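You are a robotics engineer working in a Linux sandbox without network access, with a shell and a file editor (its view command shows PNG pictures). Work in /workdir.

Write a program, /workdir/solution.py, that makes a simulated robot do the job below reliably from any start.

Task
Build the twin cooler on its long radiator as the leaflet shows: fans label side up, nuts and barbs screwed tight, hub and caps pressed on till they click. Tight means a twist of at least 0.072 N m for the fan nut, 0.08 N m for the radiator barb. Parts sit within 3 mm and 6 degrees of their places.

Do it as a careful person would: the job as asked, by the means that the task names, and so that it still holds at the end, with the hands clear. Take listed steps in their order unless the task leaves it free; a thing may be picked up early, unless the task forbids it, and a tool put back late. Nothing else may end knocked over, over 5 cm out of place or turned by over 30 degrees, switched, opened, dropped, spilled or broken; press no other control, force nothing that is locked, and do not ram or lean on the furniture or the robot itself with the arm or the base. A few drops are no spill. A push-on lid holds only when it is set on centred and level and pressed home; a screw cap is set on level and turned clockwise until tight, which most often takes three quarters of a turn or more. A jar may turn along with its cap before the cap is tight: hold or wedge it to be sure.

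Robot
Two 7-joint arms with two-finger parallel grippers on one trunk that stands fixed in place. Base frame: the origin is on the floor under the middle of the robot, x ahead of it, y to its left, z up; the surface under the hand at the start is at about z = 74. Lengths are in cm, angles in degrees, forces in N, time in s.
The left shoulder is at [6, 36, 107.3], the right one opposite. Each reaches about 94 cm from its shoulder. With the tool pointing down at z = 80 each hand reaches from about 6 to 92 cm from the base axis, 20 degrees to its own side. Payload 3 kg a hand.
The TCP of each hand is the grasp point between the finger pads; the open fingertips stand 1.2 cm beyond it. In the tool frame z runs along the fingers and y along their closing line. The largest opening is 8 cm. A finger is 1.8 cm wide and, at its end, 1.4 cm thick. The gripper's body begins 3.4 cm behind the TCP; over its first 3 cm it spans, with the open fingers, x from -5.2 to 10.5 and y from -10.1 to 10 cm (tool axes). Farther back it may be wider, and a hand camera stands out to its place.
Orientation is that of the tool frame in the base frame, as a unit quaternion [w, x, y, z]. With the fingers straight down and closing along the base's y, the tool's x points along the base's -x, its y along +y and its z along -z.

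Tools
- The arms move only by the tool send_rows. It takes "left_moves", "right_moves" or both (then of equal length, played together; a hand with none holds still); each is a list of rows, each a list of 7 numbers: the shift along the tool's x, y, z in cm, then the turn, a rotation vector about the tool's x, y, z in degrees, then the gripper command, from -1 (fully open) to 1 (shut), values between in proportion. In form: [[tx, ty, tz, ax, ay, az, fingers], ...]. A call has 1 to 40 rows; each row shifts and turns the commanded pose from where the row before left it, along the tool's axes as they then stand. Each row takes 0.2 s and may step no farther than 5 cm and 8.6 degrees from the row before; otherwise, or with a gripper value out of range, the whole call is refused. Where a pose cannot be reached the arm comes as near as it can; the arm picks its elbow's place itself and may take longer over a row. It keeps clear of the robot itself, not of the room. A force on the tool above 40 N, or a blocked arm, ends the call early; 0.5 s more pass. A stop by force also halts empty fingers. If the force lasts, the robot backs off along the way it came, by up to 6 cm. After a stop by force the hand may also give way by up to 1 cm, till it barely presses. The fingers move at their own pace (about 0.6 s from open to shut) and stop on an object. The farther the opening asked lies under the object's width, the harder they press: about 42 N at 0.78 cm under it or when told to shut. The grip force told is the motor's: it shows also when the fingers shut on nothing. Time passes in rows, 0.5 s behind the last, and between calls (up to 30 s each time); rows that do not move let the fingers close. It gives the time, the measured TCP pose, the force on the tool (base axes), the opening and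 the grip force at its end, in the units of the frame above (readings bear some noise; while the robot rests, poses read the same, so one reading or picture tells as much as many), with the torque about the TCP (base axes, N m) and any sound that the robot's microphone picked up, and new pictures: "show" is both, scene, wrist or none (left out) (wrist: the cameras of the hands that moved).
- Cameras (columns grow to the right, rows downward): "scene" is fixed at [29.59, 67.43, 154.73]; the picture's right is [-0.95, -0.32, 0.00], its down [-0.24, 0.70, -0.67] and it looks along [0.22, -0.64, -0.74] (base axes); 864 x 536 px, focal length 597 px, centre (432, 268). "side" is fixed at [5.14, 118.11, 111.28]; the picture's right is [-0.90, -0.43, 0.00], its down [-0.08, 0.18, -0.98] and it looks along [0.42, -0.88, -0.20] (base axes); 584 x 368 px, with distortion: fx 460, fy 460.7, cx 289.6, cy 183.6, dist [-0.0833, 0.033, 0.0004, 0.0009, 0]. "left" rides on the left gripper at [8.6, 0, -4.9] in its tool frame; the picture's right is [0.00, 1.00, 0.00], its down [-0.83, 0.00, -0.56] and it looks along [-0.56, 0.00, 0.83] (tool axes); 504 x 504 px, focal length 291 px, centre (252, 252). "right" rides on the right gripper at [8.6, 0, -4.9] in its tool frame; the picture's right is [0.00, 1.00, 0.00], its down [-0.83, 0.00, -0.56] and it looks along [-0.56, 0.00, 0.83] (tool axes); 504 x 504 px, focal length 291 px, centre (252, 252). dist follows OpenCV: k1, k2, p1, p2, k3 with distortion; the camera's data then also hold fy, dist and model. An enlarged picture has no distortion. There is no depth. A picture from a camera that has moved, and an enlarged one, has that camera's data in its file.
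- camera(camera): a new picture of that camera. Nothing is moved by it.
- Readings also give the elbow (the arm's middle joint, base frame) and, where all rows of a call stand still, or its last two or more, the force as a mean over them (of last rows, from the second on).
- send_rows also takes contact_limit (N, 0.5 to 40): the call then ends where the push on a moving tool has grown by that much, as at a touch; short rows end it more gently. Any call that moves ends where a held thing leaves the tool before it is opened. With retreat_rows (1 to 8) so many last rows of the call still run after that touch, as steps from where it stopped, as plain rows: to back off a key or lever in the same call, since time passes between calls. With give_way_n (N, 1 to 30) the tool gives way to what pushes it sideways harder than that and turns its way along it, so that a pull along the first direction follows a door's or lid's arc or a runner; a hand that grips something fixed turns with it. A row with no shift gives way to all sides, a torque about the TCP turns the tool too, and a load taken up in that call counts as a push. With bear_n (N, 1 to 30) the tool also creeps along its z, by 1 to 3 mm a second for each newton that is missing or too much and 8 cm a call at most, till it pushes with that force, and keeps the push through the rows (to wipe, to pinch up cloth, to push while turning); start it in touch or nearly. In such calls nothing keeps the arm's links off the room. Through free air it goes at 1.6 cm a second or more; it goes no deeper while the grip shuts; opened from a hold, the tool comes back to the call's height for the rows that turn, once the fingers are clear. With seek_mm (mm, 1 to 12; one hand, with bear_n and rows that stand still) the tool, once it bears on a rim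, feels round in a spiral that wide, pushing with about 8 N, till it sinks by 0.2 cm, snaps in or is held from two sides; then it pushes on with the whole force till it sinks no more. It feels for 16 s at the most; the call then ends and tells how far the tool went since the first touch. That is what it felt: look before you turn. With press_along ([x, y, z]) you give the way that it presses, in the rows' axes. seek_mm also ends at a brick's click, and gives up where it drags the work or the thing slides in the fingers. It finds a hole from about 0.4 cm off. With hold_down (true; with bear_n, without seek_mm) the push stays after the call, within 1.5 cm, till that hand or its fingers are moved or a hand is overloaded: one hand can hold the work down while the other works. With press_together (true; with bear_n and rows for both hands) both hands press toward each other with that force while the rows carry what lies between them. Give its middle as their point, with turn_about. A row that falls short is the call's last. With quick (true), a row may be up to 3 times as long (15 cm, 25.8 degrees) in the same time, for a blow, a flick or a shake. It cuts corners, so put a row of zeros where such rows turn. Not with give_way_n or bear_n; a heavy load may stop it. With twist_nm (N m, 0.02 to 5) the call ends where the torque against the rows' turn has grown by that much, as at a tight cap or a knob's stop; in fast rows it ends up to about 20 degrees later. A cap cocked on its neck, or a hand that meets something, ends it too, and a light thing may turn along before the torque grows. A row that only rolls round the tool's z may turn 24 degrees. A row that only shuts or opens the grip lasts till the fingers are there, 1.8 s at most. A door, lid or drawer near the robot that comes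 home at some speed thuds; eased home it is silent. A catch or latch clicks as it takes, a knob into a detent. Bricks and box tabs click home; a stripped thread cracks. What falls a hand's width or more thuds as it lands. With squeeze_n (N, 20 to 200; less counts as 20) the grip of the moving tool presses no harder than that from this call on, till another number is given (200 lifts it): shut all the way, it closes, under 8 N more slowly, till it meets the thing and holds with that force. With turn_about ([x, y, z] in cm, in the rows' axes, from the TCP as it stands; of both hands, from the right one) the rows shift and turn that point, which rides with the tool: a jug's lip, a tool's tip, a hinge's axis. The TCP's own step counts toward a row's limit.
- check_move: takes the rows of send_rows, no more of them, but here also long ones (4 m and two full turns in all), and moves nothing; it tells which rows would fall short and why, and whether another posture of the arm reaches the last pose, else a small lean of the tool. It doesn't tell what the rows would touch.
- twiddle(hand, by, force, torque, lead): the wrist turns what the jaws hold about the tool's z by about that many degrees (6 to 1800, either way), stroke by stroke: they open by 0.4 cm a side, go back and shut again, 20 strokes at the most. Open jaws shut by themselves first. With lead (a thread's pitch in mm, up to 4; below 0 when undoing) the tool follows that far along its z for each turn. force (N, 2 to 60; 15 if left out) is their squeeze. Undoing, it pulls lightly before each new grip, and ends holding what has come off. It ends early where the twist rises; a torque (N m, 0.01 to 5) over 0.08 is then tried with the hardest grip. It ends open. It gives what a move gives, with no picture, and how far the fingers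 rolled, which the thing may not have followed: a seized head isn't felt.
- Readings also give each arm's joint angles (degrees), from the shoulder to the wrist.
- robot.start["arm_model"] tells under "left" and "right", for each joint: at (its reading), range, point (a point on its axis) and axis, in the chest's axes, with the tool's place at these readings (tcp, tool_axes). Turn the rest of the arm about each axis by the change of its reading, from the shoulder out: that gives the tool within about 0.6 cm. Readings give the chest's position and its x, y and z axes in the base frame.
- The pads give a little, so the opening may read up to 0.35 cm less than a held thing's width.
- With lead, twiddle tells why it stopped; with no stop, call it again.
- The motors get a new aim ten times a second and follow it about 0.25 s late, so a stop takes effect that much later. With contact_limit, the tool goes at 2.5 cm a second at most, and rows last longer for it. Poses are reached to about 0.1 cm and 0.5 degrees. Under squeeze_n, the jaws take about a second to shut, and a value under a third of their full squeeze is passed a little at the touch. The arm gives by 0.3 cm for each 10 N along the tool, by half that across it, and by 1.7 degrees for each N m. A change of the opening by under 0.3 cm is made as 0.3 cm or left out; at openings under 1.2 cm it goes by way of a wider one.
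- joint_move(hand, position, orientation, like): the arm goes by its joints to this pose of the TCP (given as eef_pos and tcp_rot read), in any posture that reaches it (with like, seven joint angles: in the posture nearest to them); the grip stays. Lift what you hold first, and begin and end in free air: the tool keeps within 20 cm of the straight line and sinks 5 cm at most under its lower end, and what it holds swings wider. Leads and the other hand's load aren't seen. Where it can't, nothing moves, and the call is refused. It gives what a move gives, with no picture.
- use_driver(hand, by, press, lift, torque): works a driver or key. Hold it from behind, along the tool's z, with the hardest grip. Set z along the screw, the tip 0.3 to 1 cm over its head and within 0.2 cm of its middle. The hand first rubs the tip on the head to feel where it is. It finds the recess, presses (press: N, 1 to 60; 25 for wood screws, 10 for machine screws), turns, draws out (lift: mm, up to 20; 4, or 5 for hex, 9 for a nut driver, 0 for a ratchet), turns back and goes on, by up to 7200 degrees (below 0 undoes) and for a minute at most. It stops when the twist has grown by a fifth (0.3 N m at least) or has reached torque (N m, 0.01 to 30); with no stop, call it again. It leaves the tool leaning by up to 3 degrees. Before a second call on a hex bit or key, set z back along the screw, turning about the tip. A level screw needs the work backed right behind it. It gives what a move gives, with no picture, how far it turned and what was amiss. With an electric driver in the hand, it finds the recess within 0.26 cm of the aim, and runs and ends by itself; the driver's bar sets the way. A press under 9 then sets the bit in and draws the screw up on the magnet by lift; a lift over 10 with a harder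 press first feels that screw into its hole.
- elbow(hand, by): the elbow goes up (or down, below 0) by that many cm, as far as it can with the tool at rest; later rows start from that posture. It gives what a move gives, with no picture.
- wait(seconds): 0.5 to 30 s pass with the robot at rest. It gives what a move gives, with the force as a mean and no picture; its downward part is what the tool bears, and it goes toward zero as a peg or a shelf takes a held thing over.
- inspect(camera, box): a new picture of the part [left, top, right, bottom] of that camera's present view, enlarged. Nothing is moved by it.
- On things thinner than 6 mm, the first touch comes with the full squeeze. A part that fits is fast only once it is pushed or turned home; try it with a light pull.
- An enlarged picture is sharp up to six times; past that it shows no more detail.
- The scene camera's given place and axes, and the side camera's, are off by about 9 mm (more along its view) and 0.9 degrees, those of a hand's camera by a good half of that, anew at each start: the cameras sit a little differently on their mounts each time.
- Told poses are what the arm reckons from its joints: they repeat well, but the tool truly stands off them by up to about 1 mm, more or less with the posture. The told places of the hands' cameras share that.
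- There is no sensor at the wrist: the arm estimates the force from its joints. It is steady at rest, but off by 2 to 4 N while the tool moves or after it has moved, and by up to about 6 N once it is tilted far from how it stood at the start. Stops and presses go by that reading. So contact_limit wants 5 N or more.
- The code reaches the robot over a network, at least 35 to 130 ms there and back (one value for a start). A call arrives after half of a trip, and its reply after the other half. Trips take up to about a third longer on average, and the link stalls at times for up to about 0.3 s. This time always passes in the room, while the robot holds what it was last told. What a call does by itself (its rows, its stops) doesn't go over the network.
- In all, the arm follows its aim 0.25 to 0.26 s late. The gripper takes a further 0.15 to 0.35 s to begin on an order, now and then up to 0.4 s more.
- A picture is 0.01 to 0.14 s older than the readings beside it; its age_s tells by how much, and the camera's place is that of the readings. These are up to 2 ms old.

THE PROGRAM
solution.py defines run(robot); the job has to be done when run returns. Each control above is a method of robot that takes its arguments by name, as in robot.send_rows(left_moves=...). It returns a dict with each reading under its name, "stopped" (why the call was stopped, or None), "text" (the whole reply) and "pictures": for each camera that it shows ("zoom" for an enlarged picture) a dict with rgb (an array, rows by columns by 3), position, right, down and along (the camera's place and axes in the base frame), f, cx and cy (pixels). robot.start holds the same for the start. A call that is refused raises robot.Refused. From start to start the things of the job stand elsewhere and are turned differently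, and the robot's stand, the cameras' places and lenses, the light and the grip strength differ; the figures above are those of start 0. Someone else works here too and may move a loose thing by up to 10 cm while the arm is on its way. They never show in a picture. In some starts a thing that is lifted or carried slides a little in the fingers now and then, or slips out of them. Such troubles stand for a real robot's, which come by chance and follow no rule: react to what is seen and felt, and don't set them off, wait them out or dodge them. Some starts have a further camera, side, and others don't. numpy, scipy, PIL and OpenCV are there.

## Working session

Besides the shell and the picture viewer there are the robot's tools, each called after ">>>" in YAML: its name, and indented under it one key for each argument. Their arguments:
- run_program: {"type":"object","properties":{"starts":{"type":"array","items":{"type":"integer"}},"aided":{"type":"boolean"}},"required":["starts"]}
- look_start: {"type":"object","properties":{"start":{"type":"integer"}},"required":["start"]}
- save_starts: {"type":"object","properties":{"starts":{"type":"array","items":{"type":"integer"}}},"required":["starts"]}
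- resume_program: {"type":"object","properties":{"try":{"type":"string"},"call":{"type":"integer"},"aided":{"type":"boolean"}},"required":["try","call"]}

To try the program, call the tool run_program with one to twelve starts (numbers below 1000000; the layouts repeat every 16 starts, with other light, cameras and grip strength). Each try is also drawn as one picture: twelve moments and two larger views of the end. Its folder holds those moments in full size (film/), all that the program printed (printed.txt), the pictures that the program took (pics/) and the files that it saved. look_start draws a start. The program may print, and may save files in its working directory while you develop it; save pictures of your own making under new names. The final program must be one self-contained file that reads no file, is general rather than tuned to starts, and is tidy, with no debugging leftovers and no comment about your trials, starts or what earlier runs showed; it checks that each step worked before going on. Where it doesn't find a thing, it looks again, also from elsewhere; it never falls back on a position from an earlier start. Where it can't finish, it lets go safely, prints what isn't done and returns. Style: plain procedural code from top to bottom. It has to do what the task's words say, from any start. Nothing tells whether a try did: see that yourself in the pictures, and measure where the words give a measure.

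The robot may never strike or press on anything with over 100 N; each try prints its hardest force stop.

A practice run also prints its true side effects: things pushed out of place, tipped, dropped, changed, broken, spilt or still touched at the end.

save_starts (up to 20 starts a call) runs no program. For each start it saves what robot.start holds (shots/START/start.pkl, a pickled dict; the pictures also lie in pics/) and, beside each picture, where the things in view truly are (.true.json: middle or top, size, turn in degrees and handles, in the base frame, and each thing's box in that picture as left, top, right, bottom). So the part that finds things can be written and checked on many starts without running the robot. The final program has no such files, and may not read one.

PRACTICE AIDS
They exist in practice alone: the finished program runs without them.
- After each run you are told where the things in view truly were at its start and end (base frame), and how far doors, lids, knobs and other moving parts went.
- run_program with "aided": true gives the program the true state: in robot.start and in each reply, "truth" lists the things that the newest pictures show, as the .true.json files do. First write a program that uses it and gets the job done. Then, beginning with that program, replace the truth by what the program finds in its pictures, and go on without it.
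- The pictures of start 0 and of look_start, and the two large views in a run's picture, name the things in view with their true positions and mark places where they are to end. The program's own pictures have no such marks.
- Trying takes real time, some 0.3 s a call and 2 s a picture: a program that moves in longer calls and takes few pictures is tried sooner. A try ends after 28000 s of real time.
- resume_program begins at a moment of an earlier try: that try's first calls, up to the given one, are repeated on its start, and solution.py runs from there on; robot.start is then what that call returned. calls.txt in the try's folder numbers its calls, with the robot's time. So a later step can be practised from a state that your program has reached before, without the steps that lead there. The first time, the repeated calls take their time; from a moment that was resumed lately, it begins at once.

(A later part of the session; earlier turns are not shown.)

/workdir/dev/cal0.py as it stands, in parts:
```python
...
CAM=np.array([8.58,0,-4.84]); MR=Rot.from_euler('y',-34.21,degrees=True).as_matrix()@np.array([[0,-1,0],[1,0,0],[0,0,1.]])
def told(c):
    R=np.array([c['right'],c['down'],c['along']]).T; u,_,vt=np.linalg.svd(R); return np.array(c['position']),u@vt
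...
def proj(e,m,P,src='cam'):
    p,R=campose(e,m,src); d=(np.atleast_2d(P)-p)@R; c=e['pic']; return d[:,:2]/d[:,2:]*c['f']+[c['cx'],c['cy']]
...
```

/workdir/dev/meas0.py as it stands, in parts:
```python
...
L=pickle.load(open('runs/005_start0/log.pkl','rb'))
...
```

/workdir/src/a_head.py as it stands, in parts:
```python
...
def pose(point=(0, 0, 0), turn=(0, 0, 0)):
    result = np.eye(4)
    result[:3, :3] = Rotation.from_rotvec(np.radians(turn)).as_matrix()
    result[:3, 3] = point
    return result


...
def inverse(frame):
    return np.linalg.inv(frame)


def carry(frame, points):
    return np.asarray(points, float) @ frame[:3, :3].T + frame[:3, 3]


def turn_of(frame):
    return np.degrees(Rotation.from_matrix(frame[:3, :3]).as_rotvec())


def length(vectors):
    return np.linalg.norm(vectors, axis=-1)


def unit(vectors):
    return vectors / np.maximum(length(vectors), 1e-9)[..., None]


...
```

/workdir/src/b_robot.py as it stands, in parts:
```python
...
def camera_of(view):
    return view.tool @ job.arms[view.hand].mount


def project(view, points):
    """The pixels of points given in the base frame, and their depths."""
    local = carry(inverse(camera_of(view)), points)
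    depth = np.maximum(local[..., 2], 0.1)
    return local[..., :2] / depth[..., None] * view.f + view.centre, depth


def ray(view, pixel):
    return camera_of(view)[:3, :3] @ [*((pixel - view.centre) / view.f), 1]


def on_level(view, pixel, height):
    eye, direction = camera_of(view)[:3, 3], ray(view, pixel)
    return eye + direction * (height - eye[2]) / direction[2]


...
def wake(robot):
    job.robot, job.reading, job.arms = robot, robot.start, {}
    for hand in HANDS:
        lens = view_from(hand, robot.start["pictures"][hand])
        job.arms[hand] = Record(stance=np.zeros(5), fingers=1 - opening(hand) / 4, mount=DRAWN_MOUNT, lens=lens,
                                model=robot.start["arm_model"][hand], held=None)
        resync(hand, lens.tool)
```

View /workdir/pics/a.png

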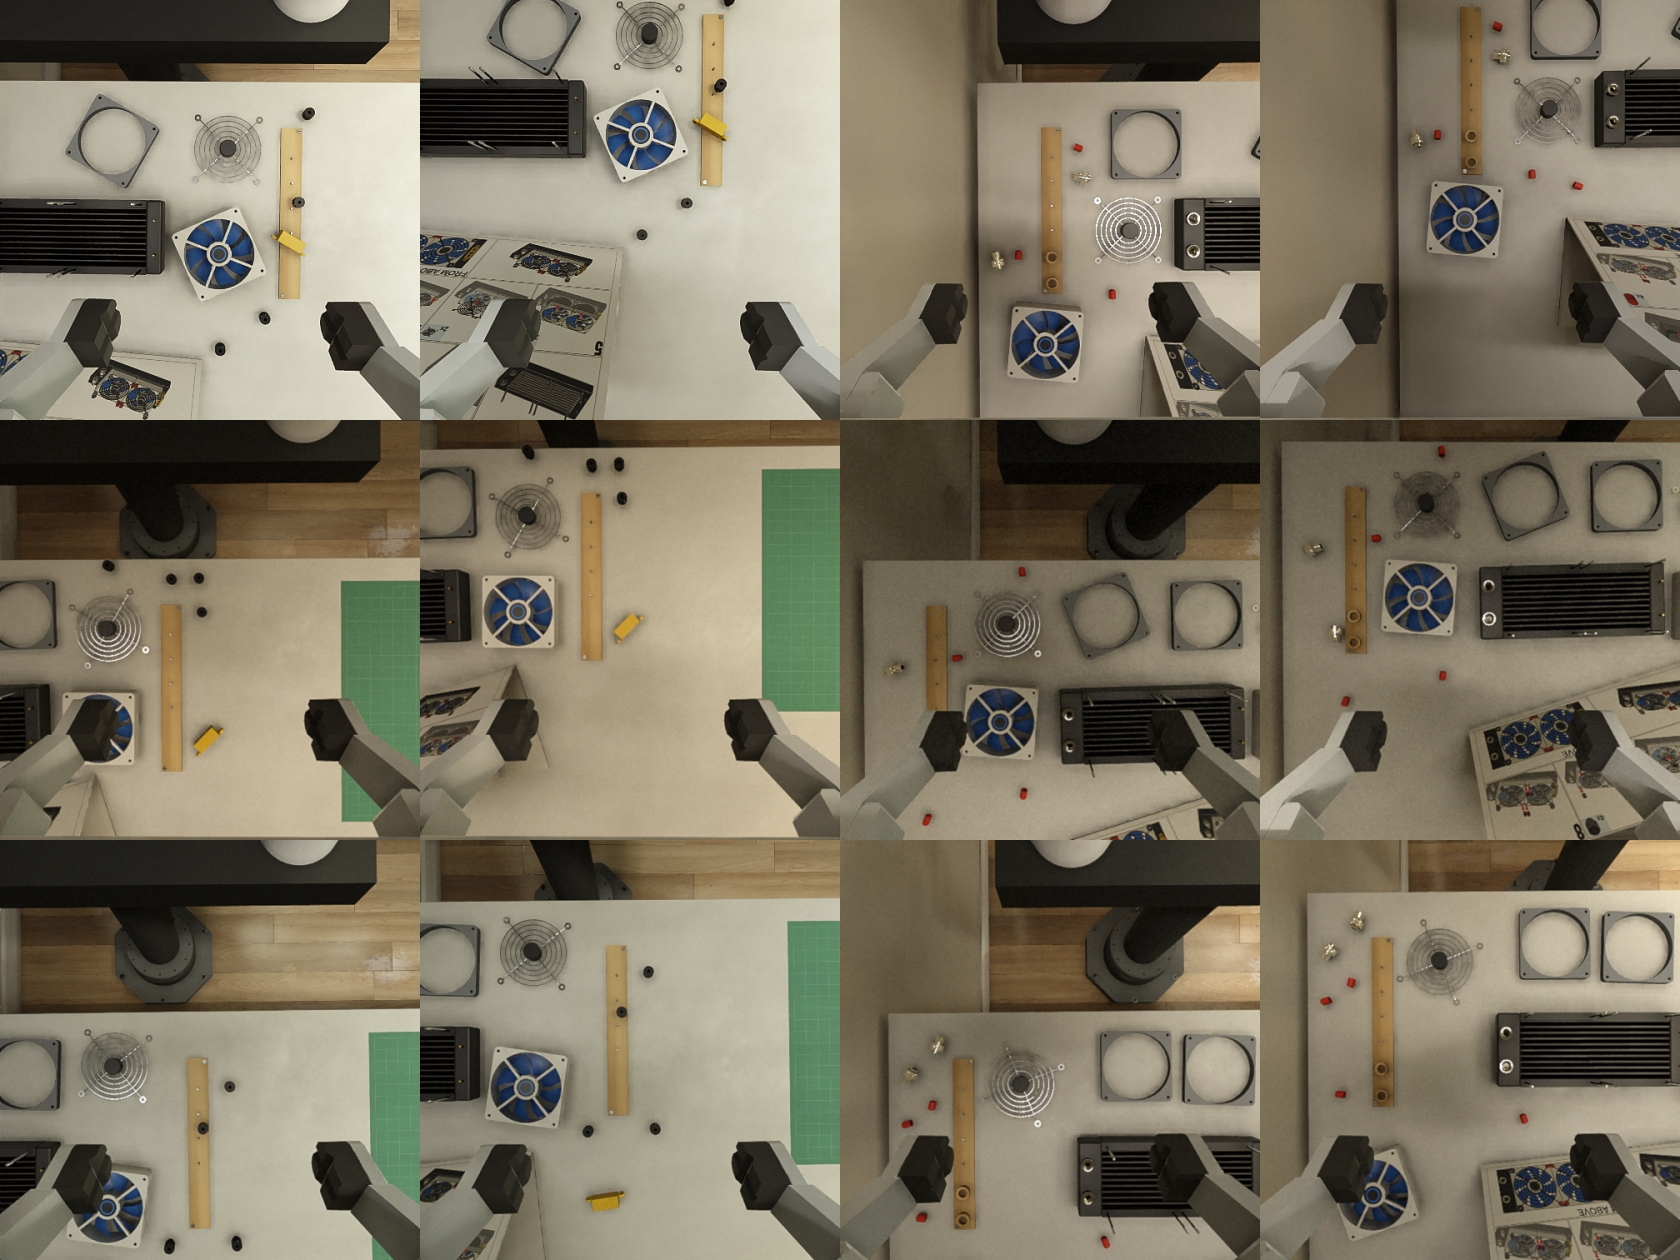

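```bash
cd /workdir; sed -i 's|fingers=1 - opening(hand) / 4, mount|fingers=-1.0, mount|' src/b_robot.py
cat > src/c_fit.py <<'EOF'
# ---------------------------------------------------------------- fitting a shape to the edges in pictures

def solid(points, sign=0, paint=0):
    """A convex piece. sign: which way the picture's value steps outward over its outline, None for no outline.

    Pieces of the same paint show no edge against each other."""
    hull = ConvexHull(points)
    return Record(points=hull.points[hull.vertices], planes=np.unique(hull.equations.round(4), axis=0),
                  sign=sign, paint=paint)


def hoop(radius, z, at=(0, 0), count=32):
    angles = np.linspace(0, 2 * np.pi, count, endpoint=False)
    return np.column_stack([at[0] + radius * np.cos(angles), at[1] + radius * np.sin(angles), np.full(count, z)])


def barrel(profile, at=(0, 0), count=32, **looks):
    """A turned piece from (radius, height) pairs."""
    return solid(np.vstack([hoop(radius, z, at, count) for radius, z in profile]), **looks)


def corners(xs, ys, zs):
    return np.array([(x, y, z) for x in xs for y in ys for z in zs], float)


def block(xs, ys, zs, rounding=0.0, **looks):
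    """A box with all its edges rounded."""
    inner = [(low + rounding, high - rounding) for low, high in (xs, ys, zs)]
    bulges = unit(corners(*[(-1, 0, 1)] * 3)) * rounding
    return solid((corners(*inner)[:, None] + bulges).reshape(-1, 3), **looks)


def line_mark(start, end, across, sign=0):
    """A straight edge on a surface; the picture's value steps by sign toward across."""
    return Record(points=np.array([start, end], float), across=np.array([across, across], float), sign=sign)


def ring_mark(radius, z, at=(0, 0), sign=0):
    points = hoop(radius, z, at, 72)
    points = np.vstack([points, points[:1]])
    return Record(points=points, across=unit(points - [*at, z]), sign=sign)


def shape(solids, marks=(), tone="light"):
    return Record(solids=list(solids), marks=list(marks), tone=tone)


def toned(view, tone):
    """The picture as one value a pixel, and the level against which a step in it counts."""
    tones = vars(view).setdefault("tones", {})
    if tone not in tones:
        red, green, blue = cv2.split(cv2.GaussianBlur(view.rgb.astype(np.float32), (0, 0), 0.9))
        light = (red + green + blue) / 3
        value = {"light": light, "red": red - 1.12 * green, "yellow": red - 1.3 * blue}[tone]
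        tones[tone] = value, cv2.GaussianBlur(light, (0, 0), 3) + 15
    return tones[tone]


def sample(image, pixels):
    pixels = pixels.astype(np.float32)
    grid = pixels.reshape(len(pixels), -1, 2)
    return cv2.remap(image, grid, None, cv2.INTER_LINEAR, borderMode=cv2.BORDER_REPLICATE).reshape(pixels.shape[:-1])


def first_hits(piece, eye, points):
    """How far along the sight lines to the points (1 at the point) they enter a piece."""
    gaps = piece.planes[:, :3] @ eye + piece.planes[:, 3]
    rates = (points - eye) @ piece.planes[:, :3].T
    reach = -gaps / np.where(np.abs(rates) < 1e-9, 1e-9, rates)
    enter = np.where(rates < 0, reach, 0).max(1)
    return np.where(enter < np.where(rates >= 0, reach, np.inf).min(1), enter, np.inf)


def spaced(view, frame, points, spacing):
    """Evenly spaced spots on a line through points: segment numbers and shares of the segments."""
    pixels, depths = project(view, carry(frame, points))
    spans = np.where(np.minimum(depths[1:], depths[:-1]) > 1, length(np.diff(pixels, axis=0)), 0)
    ends = np.cumsum(spans)
    count = min(int(ends[-1] / spacing + 0.5), 400)
    along = (np.arange(count) + 0.5) * ends[-1] / max(count, 1)
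    which = np.searchsorted(ends, along)
    share = 1 - (ends[which] - along) / np.maximum(spans[which], 1e-9)
    share = share * depths[which] / (share * depths[which] + (1 - share) * depths[which + 1])
    spots = points[which] + share[:, None] * (points[which + 1] - points[which])
    return spots, which, unit(pixels[which + 1] - pixels[which]) @ np.array([[0, -1], [1, 0]])


def outline(view, form, frame, screens=(), spacing=5.0):
    """The visible edges of a shape at a pose: points, pixels, normals and signs. screens: (pieces, pose) in the way."""
    spots, normals, signs, owners = [np.zeros((0, 3))], [np.zeros((0, 2))], [], []
    for number, piece in enumerate(form.solids):
        if piece.sign is not None:
            pixels, depths = project(view, carry(frame, piece.points))
            ahead = np.flatnonzero(depths > 1)
            if len(ahead) > 3:
                order = ahead[cv2.convexHull(pixels[ahead].astype(np.float32), returnPoints=False)[:, 0]]
                found, _, outward = spaced(view, frame, piece.points[np.append(order, order[0])], spacing)
                spots.append(found)
                normals.append(outward)
                signs += [piece.sign] * len(found)
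                owners += [number] * len(found)
    for mark in form.marks:
        found, which, across = spaced(view, frame, mark.points, spacing)
        step = project(view, carry(frame, found + 0.05 * mark.across[which]))[0] - project(view, carry(frame, found))[0]
        spots.append(found)
        normals.append(across * np.where((across * step).sum(1) < 0, -1, 1)[:, None])
        signs += [mark.sign] * len(found)
        owners += [-1] * len(found)
    points, normals, signs, owners = carry(frame, np.vstack(spots)), np.vstack(normals), np.array(signs), np.array(owners)
    pixels, depths = project(view, points)
    keep = ((pixels > 4) & (pixels < view.rgb.shape[0] - 5)).all(1)
    camera = camera_of(view)
    beside = points + (normals @ camera[:3, :2].T) * (np.where(owners < 0, 0, 2.5) * depths / view.f)[:, None]
    paints = np.array([piece.paint for piece in form.solids] + [-1])
    for group, (pieces, place) in enumerate([(form.solids, frame), *screens]):
        back = inverse(place)
        eye, local = carry(back, camera[:3, 3]), carry(back, beside)
        for number, piece in enumerate(pieces):
            box = project(view, carry(place, piece.points))[0]
            near = np.flatnonzero(keep & ((pixels > box.min(0) - 3) & (pixels < box.max(0) + 3)).all(1)
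                                  & ((owners != number) | (group > 0)))
            if len(near):
                blends = (paints[owners[near]] == piece.paint) & (group == 0)
                keep[near] = first_hits(piece, eye, local[near]) >= np.where(blends, 1e9, 1 - 0.15 / depths[near])
    return Record(points=points[keep], pixels=pixels[keep], normals=normals[keep], signs=signs[keep],
                  depths=depths[keep], owners=owners[keep])


def firmness(steps):
    """Maps a relative step in the picture to 0..1, so that strong clutter does not outvote a faint edge."""
    steps = np.maximum(steps - 0.004, 0)
    return steps / (steps + 0.02)


def edges_near(view, tone, edge, reach):
    """For each point of an outline: the offsets of the best steps along its normal, and their firmness."""
    value, level = toned(view, tone)
    offsets = np.arange(-reach - 2, reach + 3)
    along = edge.normals @ np.array([[0, 1], [-1, 0]])
    spots = (edge.pixels[:, None, None] + offsets[:, None, None] * edge.normals[:, None, None]
             + np.array([-2, 0, 2])[:, None] * along[:, None, None])
    profile = sample(value, spots).mean(2)
    steps = (profile[:, 2:] - profile[:, :-2]) / 2
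    steps = np.where(edge.signs[:, None] == 0, np.abs(steps), steps * edge.signs[:, None])
    before, here, after = steps[:, :-2], steps[:, 1:-1], steps[:, 2:]
    strength = np.where((here >= before) & (here > after), here / sample(level, spots[:, 2:-2, 1]), 0)
    shift = np.clip(0.5 * (before - after) / np.minimum(before - 2 * here + after, -1e-6), -1, 1)
    best = np.argsort(-strength, axis=1)[:, :5]
    strength = np.take_along_axis(strength, best, 1)
    weights = firmness(strength) * np.sqrt(np.maximum(strength, 0) / np.maximum(strength[:, :1], 1e-6))
    return np.take_along_axis(offsets[2:-2] + shift, best, 1), weights


def refine(views, form, frame, spread, reach=0.3, screens=lambda view: (), prior=None):
    """Moves a pose till the shape's edges lie on those of the views. Returns it with a score from 0 to 1.

    spread: how far the pose may be from the prior along and about the base axes.
    form is a shape, or a function that gives the shape for a view."""
    prior = frame if prior is None else prior
    stiffness = 1 / np.square(np.multiply(spread, [1, 1, 1] + [np.pi / 180] * 3))
    for width in (reach, reach / 2.5, reach / 6, 0):
        rows, offsets, weights, scales, shares = [], [], [], [], []
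        for view in views:
            seen = form(view) if callable(form) else form
            edge = outline(view, seen, frame, screens(view))
            if len(edge.points) < 8:
                continue
            scale = view.f / edge.depths
            found = edges_near(view, seen.tone, edge, int(np.clip(width * np.median(scale), 4, 60)))
            inward = -(edge.normals * (edge.pixels - view.centre)).sum(1) / view.f
            pull = (np.column_stack([edge.normals, inward]) * scale[:, None]) @ camera_of(view)[:3, :3].T
            rows.append(np.hstack([pull, np.cross(edge.points - frame[:3, 3], pull)]))
            offsets.append(found[0])
            weights.append(found[1])
            scales.append(scale)
            shares.append(np.full(len(scale), min(1, 60 / len(scale))))
        if not rows:
            return frame, 0.0
        rows, offsets, weights, scales, shares = (np.concatenate(v) for v in (rows, offsets, weights, scales, shares))
        drift = np.r_[frame[:3, 3] - prior[:3, 3], np.radians(turn_of(frame @ inverse(prior)))]
        change = np.zeros(6)
        for narrowing in (0.7, 0.7, 0.55, 0.45, 0.35, 0.3, 0.25):
            blur = np.maximum(width * narrowing * scales, 0.6 + 0.006 * scales)[:, None]
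            match = weights * np.exp(-0.5 * np.square((offsets - (rows @ change)[:, None]) / blur))
            trust = match / (match.sum(1, keepdims=True) + 0.15) * (shares / np.square(0.3 + 0.25 * blur[:, 0]))[:, None]
            change = np.linalg.solve((rows.T * trust.sum(1)) @ rows + np.diag(stiffness),
                                     rows.T @ (trust * offsets).sum(1) - stiffness * drift)
        frame = pose(frame[:3, 3] + change[:3], np.degrees(change[3:])) @ pose(-frame[:3, 3]) @ frame
    return frame, float(np.average(match.max(1), weights=shares))


def search(view, form, frames, reach, screens=(), grain=0.06, level=True):
    """Slides each pose's outline over the picture; returns (score, pose) pairs, the best first.

    The poses shift level, or else across the line of sight. grain is the finest detail that counts."""
    depth = project(view, frames[0][:3, 3])[1]
    shrink = min(1.0, depth / view.f / grain)
    value, base = (cv2.resize(image, None, fx=shrink, fy=shrink, interpolation=cv2.INTER_AREA)
                   for image in toned(view, form.tone))
    value = cv2.GaussianBlur(value, (0, 0), 0.8)
    radius = int(reach * view.f / depth * shrink) + 1
    down, right = (np.pad(steps / base, radius + 1) for steps in np.gradient(value))
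    shifts = np.arange(-radius, radius + 1)
    results = []
    for frame in frames:
        edge = outline(view, form, frame, screens, spacing=2.5 / shrink)
        if len(edge.points) < 8:
            continue
        every = slice(None, None, len(edge.points) // 250 + 1)
        u, v = np.round((edge.pixels[every] + 0.5) * shrink + radius + 0.5).astype(int).T[:, :, None, None]
        nu, nv = edge.normals[every].astype(np.float32).T[:, :, None, None]
        du, dv = right[v + shifts[:, None], u + shifts], down[v + shifts[:, None], u + shifts]
        steps, signs = du * nu + dv * nv, edge.signs[every][:, None, None]
        steps = np.where(signs == 0, np.abs(steps), steps * signs) - np.abs(du * nv - dv * nu)
        scores = firmness(0.5 * steps).mean(0)
        row, column = np.unravel_index(scores.argmax(), scores.shape)
        middle = edge.points.mean(0)
        pixel, distance = project(view, middle)
        pixel = pixel + np.array([shifts[column], shifts[row]]) / shrink
        there = on_level(view, pixel, middle[2]) if level else camera_of(view)[:3, 3] + ray(view, pixel) * distance
        results.append((float(scores.max()), pose(there - middle) @ frame))
    return sorted(results, key=lambda result: -result[0])


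EOF
python3 - <<'EOF'
exec(open('dev/meas0.py').read().split("if __name__")[0])
obs={'A':[(54,-1,155,59),(57,-1,150,59),(58,1,241,59)],'B':[(54,-1,76,254),(57,-1,104,253),(58,1,264,255)],'C':[(54,-1,97,255),(57,-1,125,254),(58,1,243,257)],'D':[(54,-1,153,391),(57,-1,156,391),(58,1,226,391)],'E':[(54,-1,266,387),(57,-1,267,388),(58,1,114,388)],'M':[(54,-1,84,60),(57,-1,82,60),(58,1,303,61)]}
for k,o in obs.items():
    def f(x):
        out=[]
        for i,s,u,v in o:
            e=L[i]; p,R=told(e['pic']); Rt=R@MR.T; pt=p-Rt@CAM
            out.append(proj(e,m,pt+Rt@np.array([x[0],s*(e['width']/2+x[1]),x[2]]))[0]-[u,v])
        return np.concatenate(out)
    r=least_squares(f,[0,0,0]); print(k,r.x,r.fun.round(1),[L[i]['width'] for i,*_ in o])
EOF
```

```text
A [0.718 0.958 1.143] [ 0.3 -1.2 -0.9 -0.3 -0.6  1.6] [4.0, 1.2, 1.2]
B [ 0.879  0.931 -0.499] [-0.2 -1.1  0.5  0.7  0.3  0.4] [4.0, 1.2, 1.2]
C [ 0.875  0.797 -0.506] [-0.2 -0.7  0.5  1.1  0.4 -0.4] [4.0, 1.2, 1.2]
D [-0.926  0.816 -0.472] [ 0.2 -0.7 -0.7 -0.2 -0.5  0.9] [4.0, 1.2, 1.2]
E [-0.926  0.014 -0.448] [-0.1  0.2  0.3 -0.3  0.2  0.1] [4.0, 1.2, 1.2]
M [0.913 1.389 0.974] [-0.3 -1.1  0.9 -0.2  0.6  1.3] [4.0, 1.2, 1.2]
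```

```bash
cd /workdir; ls; ls src dev runs; cat build.sh; cat src/a_head.py
```

```text
build.sh
dev
pics
runs
shots
solution.py
src
start0
dev:
base0.py
cal0.py
collect1.py
meas0.py
off.py

runs:
002_start0
003_start0
004_start0
005_start0
005_start16
006_start0
007_start0
007_start1
007_start11
007_start12
007_start13
007_start2
007_start3
007_start4
007_start5
007_start7
007_start8
007_start9

src:
a_head.py
b_robot.py
c_fit.py
#!/bin/bash
# usage: build.sh extra_files...   (concatenates src/*.py and the extras)
cd /workdir; cat src/*.py "$@" > solution.py
"""Builds the twin cooler: barbs, hub, shrouds, fans, guards, nuts and caps, in the leaflet's order.

Lengths are in cm and angles in degrees. A pose is a 4 x 4 matrix. A stance is the tool's
(x, y, z, yaw, tilt): yaw about the vertical, tilt about the closing line, camera side up if positive.
"""
from types import SimpleNamespace as Record

import cv2
import numpy as np
from scipy.spatial import ConvexHull
from scipy.spatial.transform import Rotation

HANDS = ("left", "right")
TABLE = 74.0
UP = np.array([0.0, 0.0, 1.0])

job = Record()


class Setback(Exception):
    """A step did not work out."""


# ---------------------------------------------------------------- poses

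def pose(point=(0, 0, 0), turn=(0, 0, 0)):
    result = np.eye(4)
    result[:3, :3] = Rotation.from_rotvec(np.radians(turn)).as_matrix()
    result[:3, 3] = point
    return result


def flat(x, y, z, yaw=0.0):
    return pose((x, y, z), (0, 0, yaw))


def inverse(frame):
    return np.linalg.inv(frame)


def carry(frame, points):
    return np.asarray(points, float) @ frame[:3, :3].T + frame[:3, 3]


def turn_of(frame):
    return np.degrees(Rotation.from_matrix(frame[:3, :3]).as_rotvec())


def length(vectors):
    return np.linalg.norm(vectors, axis=-1)


def unit(vectors):
    return vectors / np.maximum(length(vectors), 1e-9)[..., None]


def wrap(angle, period=360.0):
    return (angle + period / 2) % period - period / 2


def bearing(vector):
    return np.degrees(np.arctan2(vector[1], vector[0]))


def heading(angle):
    return np.array([np.cos(np.radians(angle)), np.sin(np.radians(angle)), 0.0])


def lean(frame):
    """The angle between a frame's z axis and the vertical."""
    return np.degrees(np.arccos(np.clip(frame[2, 2], -1, 1)))


def tool_pose(stance):
    x, y, z, yaw, tilt = stance
    return flat(x, y, z, yaw) @ pose(turn=(0, 180 + tilt, 0))


def stance_of(frame, near_yaw):
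    yaw = near_yaw + wrap(bearing(frame[:3, 1]) - 90 - near_yaw)
    return np.array([*frame[:3, 3], yaw, np.degrees(np.arctan2(frame[2, 0], -frame[2, 2]))])


def raised(stance, height):
    return np.asarray(stance, float) + [0, 0, height, 0, 0]
```

```bash
cd /workdir; cat src/b_robot.py; cat src/c_fit.py; cat dev/off.py; cat dev/collect1.py
```

```text
# ---------------------------------------------------------------- arms and cameras

DRAWN_MOUNT = pose((8.58, 0, -4.84), (0, -34.21, 0)) @ pose(turn=(0, 0, 90))


def call(control, **arguments):
    reply = getattr(job.robot, control)(**arguments)
    if "left_eef_pos" in reply:
        job.reading = reply
    return reply


def tool_now(hand):
    w, x, y, z = job.reading[hand + "_tcp_rot"]
    return pose(job.reading[hand + "_eef_pos"], Rotation.from_quat([x, y, z, w]).as_rotvec(degrees=True))


def opening(hand):
    return job.reading[hand + "_width"]


def resync(hand, frame=None):
    """Takes the measured pose as the commanded one."""
    arm = job.arms[hand]
    arm.command = tool_now(hand) if frame is None else frame
    arm.stance = stance_of(arm.command, arm.stance[3])


def between(start, end, step=4.7, turn=8.0):
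    """Evenly spaced stances from start (left out) to end."""
    change = np.asarray(end, float) - start
    count = max(1, int(np.ceil(max(length(change[:3]) / step, length(change[3:]) / turn))))
    return [start + change * (i + 1) / count for i in range(count)]


def rows_through(frame, stances, fingers):
    rows = []
    for stance in stances:
        goal = tool_pose(stance)
        change = inverse(frame) @ goal
        rows.append([round(float(v), 4) for v in (*change[:3, 3], *turn_of(change), fingers)])
        frame = goal
    return rows


def move(hand, *stances, step=4.7, width=None, **options):
    """Goes through the stances in straight lines and returns the last reply."""
    arm = job.arms[hand]
    if width is not None:
        arm.fingers = 1 - width / 4
    way = []
    for stance in stances:
        way += between(way[-1] if way else arm.stance, stance, step)
    while way:
        part, way = way[:40], way[40:]
        reply = call("send_rows", **{hand + "_moves": rows_through(arm.command, part, arm.fingers)}, **options)
        arm.stance, arm.command = part[-1], tool_pose(part[-1])
        if reply["stopped"]:
            resync(hand)
            break
    return reply


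def set_fingers(hand, width, **options):
    return move(hand, job.arms[hand].stance, width=width, **options)


def view_from(hand, picture):
    axes = np.column_stack([picture["right"], picture["down"], picture["along"]])
    told = pose(picture["position"], Rotation.from_matrix(axes).as_rotvec(degrees=True))
    return Record(hand=hand, rgb=picture["rgb"], f=picture["f"], tool=told @ inverse(DRAWN_MOUNT),
                  centre=np.array([picture["cx"], picture["cy"]]) - 0.5, opening=opening(hand))


def camera_of(view):
    return view.tool @ job.arms[view.hand].mount


def project(view, points):
    """The pixels of points given in the base frame, and their depths."""
    local = carry(inverse(camera_of(view)), points)
    depth = np.maximum(local[..., 2], 0.1)
    return local[..., :2] / depth[..., None] * view.f + view.centre, depth


def ray(view, pixel):
    return camera_of(view)[:3, :3] @ [*((pixel - view.centre) / view.f), 1]


def on_level(view, pixel, height):
    eye, direction = camera_of(view)[:3, 3], ray(view, pixel)
    return eye + direction * (height - eye[2]) / direction[2]


def look(hand):
    return view_from(hand, call("camera", camera=hand)["pictures"][hand])


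def zoom(hand, points, margin=0.5):
    """An enlarged picture of the points and a margin round them."""
    wide = job.arms[hand].lens
    wide.tool = tool_now(hand)
    pixels, depths = project(wide, points)
    size = wide.rgb.shape[0]
    low, high = np.clip(pixels.min(0), 0, size), np.clip(pixels.max(0), 0, size)
    half = int(np.clip(max(high - low) / 2 + margin * wide.f / depths.min(), size / 12, size / 2))
    u, v = np.clip((low + high) / 2, half, size - half).astype(int).tolist()
    box = [u - half, v - half, u + half, v + half]
    return view_from(hand, call("inspect", camera=hand, box=box)["pictures"]["zoom"])


def aimed(hand, point, distance, yaw, tilt):
    """The stance from which the hand's camera looks straight at a point."""
    spot = carry(tool_pose((0, 0, 0, yaw, tilt)) @ job.arms[hand].mount, (0, 0, distance))
    return np.array([*(point - spot), yaw, tilt])


def wake(robot):
    job.robot, job.reading, job.arms = robot, robot.start, {}
    for hand in HANDS:
        lens = view_from(hand, robot.start["pictures"][hand])
        job.arms[hand] = Record(stance=np.zeros(5), fingers=-1.0, mount=DRAWN_MOUNT, lens=lens,
                                model=robot.start["arm_model"][hand], held=None)
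        resync(hand, lens.tool)


# ---------------------------------------------------------------- fitting a shape to the edges in pictures

def solid(points, sign=0, paint=0):
    """A convex piece. sign: which way the picture's value steps outward over its outline, None for no outline.

    Pieces of the same paint show no edge against each other."""
    hull = ConvexHull(points)
    return Record(points=hull.points[hull.vertices], planes=np.unique(hull.equations.round(4), axis=0),
                  sign=sign, paint=paint)


def hoop(radius, z, at=(0, 0), count=32):
    angles = np.linspace(0, 2 * np.pi, count, endpoint=False)
    return np.column_stack([at[0] + radius * np.cos(angles), at[1] + radius * np.sin(angles), np.full(count, z)])


def barrel(profile, at=(0, 0), count=32, **looks):
    """A turned piece from (radius, height) pairs."""
    return solid(np.vstack([hoop(radius, z, at, count) for radius, z in profile]), **looks)


def corners(xs, ys, zs):
    return np.array([(x, y, z) for x in xs for y in ys for z in zs], float)


def block(xs, ys, zs, rounding=0.0, **looks):
    """A box with all its edges rounded."""
    inner = [(low + rounding, high - rounding) for low, high in (xs, ys, zs)]
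    bulges = unit(corners(*[(-1, 0, 1)] * 3)) * rounding
    return solid((corners(*inner)[:, None] + bulges).reshape(-1, 3), **looks)


def line_mark(start, end, across, sign=0):
    """A straight edge on a surface; the picture's value steps by sign toward across."""
    return Record(points=np.array([start, end], float), across=np.array([across, across], float), sign=sign)


def ring_mark(radius, z, at=(0, 0), sign=0):
    points = hoop(radius, z, at, 72)
    points = np.vstack([points, points[:1]])
    return Record(points=points, across=unit(points - [*at, z]), sign=sign)


def shape(solids, marks=(), tone="light"):
    return Record(solids=list(solids), marks=list(marks), tone=tone)


def toned(view, tone):
    """The picture as one value a pixel, and the level against which a step in it counts."""
    tones = vars(view).setdefault("tones", {})
    if tone not in tones:
        red, green, blue = cv2.split(cv2.GaussianBlur(view.rgb.astype(np.float32), (0, 0), 0.9))
        light = (red + green + blue) / 3
        value = {"light": light, "red": red - 1.12 * green, "yellow": red - 1.3 * blue}[tone]
        tones[tone] = value, cv2.GaussianBlur(light, (0, 0), 3) + 15
    return tones[tone]


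def sample(image, pixels):
    pixels = pixels.astype(np.float32)
    grid = pixels.reshape(len(pixels), -1, 2)
    return cv2.remap(image, grid, None, cv2.INTER_LINEAR, borderMode=cv2.BORDER_REPLICATE).reshape(pixels.shape[:-1])


def first_hits(piece, eye, points):
    """How far along the sight lines to the points (1 at the point) they enter a piece."""
    gaps = piece.planes[:, :3] @ eye + piece.planes[:, 3]
    rates = (points - eye) @ piece.planes[:, :3].T
    reach = -gaps / np.where(np.abs(rates) < 1e-9, 1e-9, rates)
    enter = np.where(rates < 0, reach, 0).max(1)
    return np.where(enter < np.where(rates >= 0, reach, np.inf).min(1), enter, np.inf)


def spaced(view, frame, points, spacing):
    """Evenly spaced spots on a line through points: segment numbers and shares of the segments."""
    pixels, depths = project(view, carry(frame, points))
    spans = np.where(np.minimum(depths[1:], depths[:-1]) > 1, length(np.diff(pixels, axis=0)), 0)
    ends = np.cumsum(spans)
    count = min(int(ends[-1] / spacing + 0.5), 400)
    along = (np.arange(count) + 0.5) * ends[-1] / max(count, 1)
    which = np.searchsorted(ends, along)
    share = 1 - (ends[which] - along) / np.maximum(spans[which], 1e-9)
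    share = share * depths[which] / (share * depths[which] + (1 - share) * depths[which + 1])
    spots = points[which] + share[:, None] * (points[which + 1] - points[which])
    return spots, which, unit(pixels[which + 1] - pixels[which]) @ np.array([[0, -1], [1, 0]])


def outline(view, form, frame, screens=(), spacing=5.0):
    """The visible edges of a shape at a pose: points, pixels, normals and signs. screens: (pieces, pose) in the way."""
    spots, normals, signs, owners = [np.zeros((0, 3))], [np.zeros((0, 2))], [], []
    for number, piece in enumerate(form.solids):
        if piece.sign is not None:
            pixels, depths = project(view, carry(frame, piece.points))
            ahead = np.flatnonzero(depths > 1)
            if len(ahead) > 3:
                order = ahead[cv2.convexHull(pixels[ahead].astype(np.float32), returnPoints=False)[:, 0]]
                found, _, outward = spaced(view, frame, piece.points[np.append(order, order[0])], spacing)
                spots.append(found)
                normals.append(outward)
                signs += [piece.sign] * len(found)
                owners += [number] * len(found)
    for mark in form.marks:
        found, which, across = spaced(view, frame, mark.points, spacing)
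        step = project(view, carry(frame, found + 0.05 * mark.across[which]))[0] - project(view, carry(frame, found))[0]
        spots.append(found)
        normals.append(across * np.where((across * step).sum(1) < 0, -1, 1)[:, None])
        signs += [mark.sign] * len(found)
        owners += [-1] * len(found)
    points, normals, signs, owners = carry(frame, np.vstack(spots)), np.vstack(normals), np.array(signs), np.array(owners)
    pixels, depths = project(view, points)
    keep = ((pixels > 4) & (pixels < view.rgb.shape[0] - 5)).all(1)
    camera = camera_of(view)
    beside = points + (normals @ camera[:3, :2].T) * (np.where(owners < 0, 0, 2.5) * depths / view.f)[:, None]
    paints = np.array([piece.paint for piece in form.solids] + [-1])
    for group, (pieces, place) in enumerate([(form.solids, frame), *screens]):
        back = inverse(place)
        eye, local = carry(back, camera[:3, 3]), carry(back, beside)
        for number, piece in enumerate(pieces):
            box = project(view, carry(place, piece.points))[0]
            near = np.flatnonzero(keep & ((pixels > box.min(0) - 3) & (pixels < box.max(0) + 3)).all(1)
                                  & ((owners != number) | (group > 0)))
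            if len(near):
                blends = (paints[owners[near]] == piece.paint) & (group == 0)
                keep[near] = first_hits(piece, eye, local[near]) >= np.where(blends, 1e9, 1 - 0.15 / depths[near])
    return Record(points=points[keep], pixels=pixels[keep], normals=normals[keep], signs=signs[keep],
                  depths=depths[keep], owners=owners[keep])


def firmness(steps):
    """Maps a relative step in the picture to 0..1, so that strong clutter does not outvote a faint edge."""
    steps = np.maximum(steps - 0.004, 0)
    return steps / (steps + 0.02)


def edges_near(view, tone, edge, reach):
    """For each point of an outline: the offsets of the best steps along its normal, and their firmness."""
    value, level = toned(view, tone)
    offsets = np.arange(-reach - 2, reach + 3)
    along = edge.normals @ np.array([[0, 1], [-1, 0]])
    spots = (edge.pixels[:, None, None] + offsets[:, None, None] * edge.normals[:, None, None]
             + np.array([-2, 0, 2])[:, None] * along[:, None, None])
    profile = sample(value, spots).mean(2)
    steps = (profile[:, 2:] - profile[:, :-2]) / 2
    steps = np.where(edge.signs[:, None] == 0, np.abs(steps), steps * edge.signs[:, None])
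    before, here, after = steps[:, :-2], steps[:, 1:-1], steps[:, 2:]
    strength = np.where((here >= before) & (here > after), here / sample(level, spots[:, 2:-2, 1]), 0)
    shift = np.clip(0.5 * (before - after) / np.minimum(before - 2 * here + after, -1e-6), -1, 1)
    best = np.argsort(-strength, axis=1)[:, :5]
    strength = np.take_along_axis(strength, best, 1)
    weights = firmness(strength) * np.sqrt(np.maximum(strength, 0) / np.maximum(strength[:, :1], 1e-6))
    return np.take_along_axis(offsets[2:-2] + shift, best, 1), weights


def refine(views, form, frame, spread, reach=0.3, screens=lambda view: (), prior=None):
    """Moves a pose till the shape's edges lie on those of the views. Returns it with a score from 0 to 1.

    spread: how far the pose may be from the prior along and about the base axes.
    form is a shape, or a function that gives the shape for a view."""
    prior = frame if prior is None else prior
    stiffness = 1 / np.square(np.multiply(spread, [1, 1, 1] + [np.pi / 180] * 3))
    for width in (reach, reach / 2.5, reach / 6, 0):
        rows, offsets, weights, scales, shares = [], [], [], [], []
        for view in views:
            seen = form(view) if callable(form) else form
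            edge = outline(view, seen, frame, screens(view))
            if len(edge.points) < 8:
                continue
            scale = view.f / edge.depths
            found = edges_near(view, seen.tone, edge, int(np.clip(width * np.median(scale), 4, 60)))
            inward = -(edge.normals * (edge.pixels - view.centre)).sum(1) / view.f
            pull = (np.column_stack([edge.normals, inward]) * scale[:, None]) @ camera_of(view)[:3, :3].T
            rows.append(np.hstack([pull, np.cross(edge.points - frame[:3, 3], pull)]))
            offsets.append(found[0])
            weights.append(found[1])
            scales.append(scale)
            shares.append(np.full(len(scale), min(1, 60 / len(scale))))
        if not rows:
            return frame, 0.0
        rows, offsets, weights, scales, shares = (np.concatenate(v) for v in (rows, offsets, weights, scales, shares))
        drift = np.r_[frame[:3, 3] - prior[:3, 3], np.radians(turn_of(frame @ inverse(prior)))]
        change = np.zeros(6)
        for narrowing in (0.7, 0.7, 0.55, 0.45, 0.35, 0.3, 0.25):
            blur = np.maximum(width * narrowing * scales, 0.6 + 0.006 * scales)[:, None]
            match = weights * np.exp(-0.5 * np.square((offsets - (rows @ change)[:, None]) / blur))
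            trust = match / (match.sum(1, keepdims=True) + 0.15) * (shares / np.square(0.3 + 0.25 * blur[:, 0]))[:, None]
            change = np.linalg.solve((rows.T * trust.sum(1)) @ rows + np.diag(stiffness),
                                     rows.T @ (trust * offsets).sum(1) - stiffness * drift)
        frame = pose(frame[:3, 3] + change[:3], np.degrees(change[3:])) @ pose(-frame[:3, 3]) @ frame
    return frame, float(np.average(match.max(1), weights=shares))


def search(view, form, frames, reach, screens=(), grain=0.06, level=True):
    """Slides each pose's outline over the picture; returns (score, pose) pairs, the best first.

    The poses shift level, or else across the line of sight. grain is the finest detail that counts."""
    depth = project(view, frames[0][:3, 3])[1]
    shrink = min(1.0, depth / view.f / grain)
    value, base = (cv2.resize(image, None, fx=shrink, fy=shrink, interpolation=cv2.INTER_AREA)
                   for image in toned(view, form.tone))
    value = cv2.GaussianBlur(value, (0, 0), 0.8)
    radius = int(reach * view.f / depth * shrink) + 1
    down, right = (np.pad(steps / base, radius + 1) for steps in np.gradient(value))
    shifts = np.arange(-radius, radius + 1)
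    results = []
    for frame in frames:
        edge = outline(view, form, frame, screens, spacing=2.5 / shrink)
        if len(edge.points) < 8:
            continue
        every = slice(None, None, len(edge.points) // 250 + 1)
        u, v = np.round((edge.pixels[every] + 0.5) * shrink + radius + 0.5).astype(int).T[:, :, None, None]
        nu, nv = edge.normals[every].astype(np.float32).T[:, :, None, None]
        du, dv = right[v + shifts[:, None], u + shifts], down[v + shifts[:, None], u + shifts]
        steps, signs = du * nu + dv * nv, edge.signs[every][:, None, None]
        steps = np.where(signs == 0, np.abs(steps), steps * signs) - np.abs(du * nv - dv * nu)
        scores = firmness(0.5 * steps).mean(0)
        row, column = np.unravel_index(scores.argmax(), scores.shape)
        middle = edge.points.mean(0)
        pixel, distance = project(view, middle)
        pixel = pixel + np.array([shifts[column], shifts[row]]) / shrink
        there = on_level(view, pixel, middle[2]) if level else camera_of(view)[:3, 3] + ray(view, pixel) * distance
        results.append((float(scores.max()), pose(there - middle) @ frame))
    return sorted(results, key=lambda result: -result[0])


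"""offline helpers"""
import sys, glob, pickle, json, numpy as np, cv2, time
from PIL import Image
np.set_printoptions(precision=2, suppress=True, linewidth=170)
exec(''.join(open(f).read() for f in sorted(glob.glob('/workdir/src/*.py'))))
class Fake: pass
def load(run):
    s=int(run.split('start')[-1]); r=Fake(); r.start=pickle.load(open(f'/workdir/shots/{s%16}/start.pkl','rb')); wake(r)
    L=[(t,Record(**v)) for t,v in pickle.load(open(run+'/log.pkl','rb'))]
    return L
def truth(s):
    T={}
    for c in ('scene','left','right','side'):
        for t in json.load(open(f'/workdir/shots/{s%16}/pics/000_{c}.true.json'))['things']: T[(t['name'],*t['centre'])]=t
    return list(T.values())
def sheet(ims,name='/workdir/pics/a.png',n=3,size=None,gamma=1):
    ims=[cv2.resize(i,size,interpolation=cv2.INTER_AREA) if size else i for i in ims]
    ims=[(255*(i/255.)**gamma).astype(np.uint8) for i in ims]
    while len(ims)%n: ims.append(np.zeros_like(ims[0]))
    Image.fromarray(np.vstack([np.hstack(ims[i:i+n]) for i in range(0,len(ims),n)])).save(name)
import pickle
def run(robot):
    wake(robot); LOG=[]
    T={t['name']:t for t in robot.start['truth']}
    rad=T['long radiator']; c=np.array(rad['centre'])
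    def keep(tag,v): LOG.append((tag,v))
    move('left',(42,25,108,0,34)); move('right',(42,-40,108,0,34))
    for h,y in (('left',20),('right',-40)):
        for x in (45,72):
            move(h,aimed(h,np.array([x,y,TABLE]),42,0,34.2)); keep('survey',look(h))
            for b in ([0,0,270,270],[234,0,504,270],[0,170,270,440],[234,170,504,440]):
                keep('quad',view_from(h,call('inspect',camera=h,box=b)['pictures']['zoom']))
        for w in (8,1.6):
            set_fingers(h,w); keep('fingers',look(h))
            for ys in (((-5,-4),(4,5)) if w==8 else ((-1.6,1.6),)):
                keep('fingerz',zoom(h,carry(tool_now(h),[(x,y,z) for x in(-.9,.9) for y in ys for z in(-.6,1.2)]),0.7))
        set_fingers(h,8)
        s=1 if h=='left' else -1
        for yaw,tilt in ((0,34),(-60,20),(-90,0),(0,0),(60,20),(90,0)):
            tgt=np.array([c[0]-2,c[1]+s*3,77])
            st=aimed(h,tgt,26,yaw*s,tilt); st[2]=max(st[2],98)
            move(h,st); keep('rad',look(h))
            keep('radz',zoom(h,[c+[dx,dy,0] for dx in(-6,6) for dy in (s*15,0)]))
        move(h,(38,s*45-5,108,0,34))
    pickle.dump([(t,vars(v)) for t,v in LOG],open('log.pkl','wb'))
```

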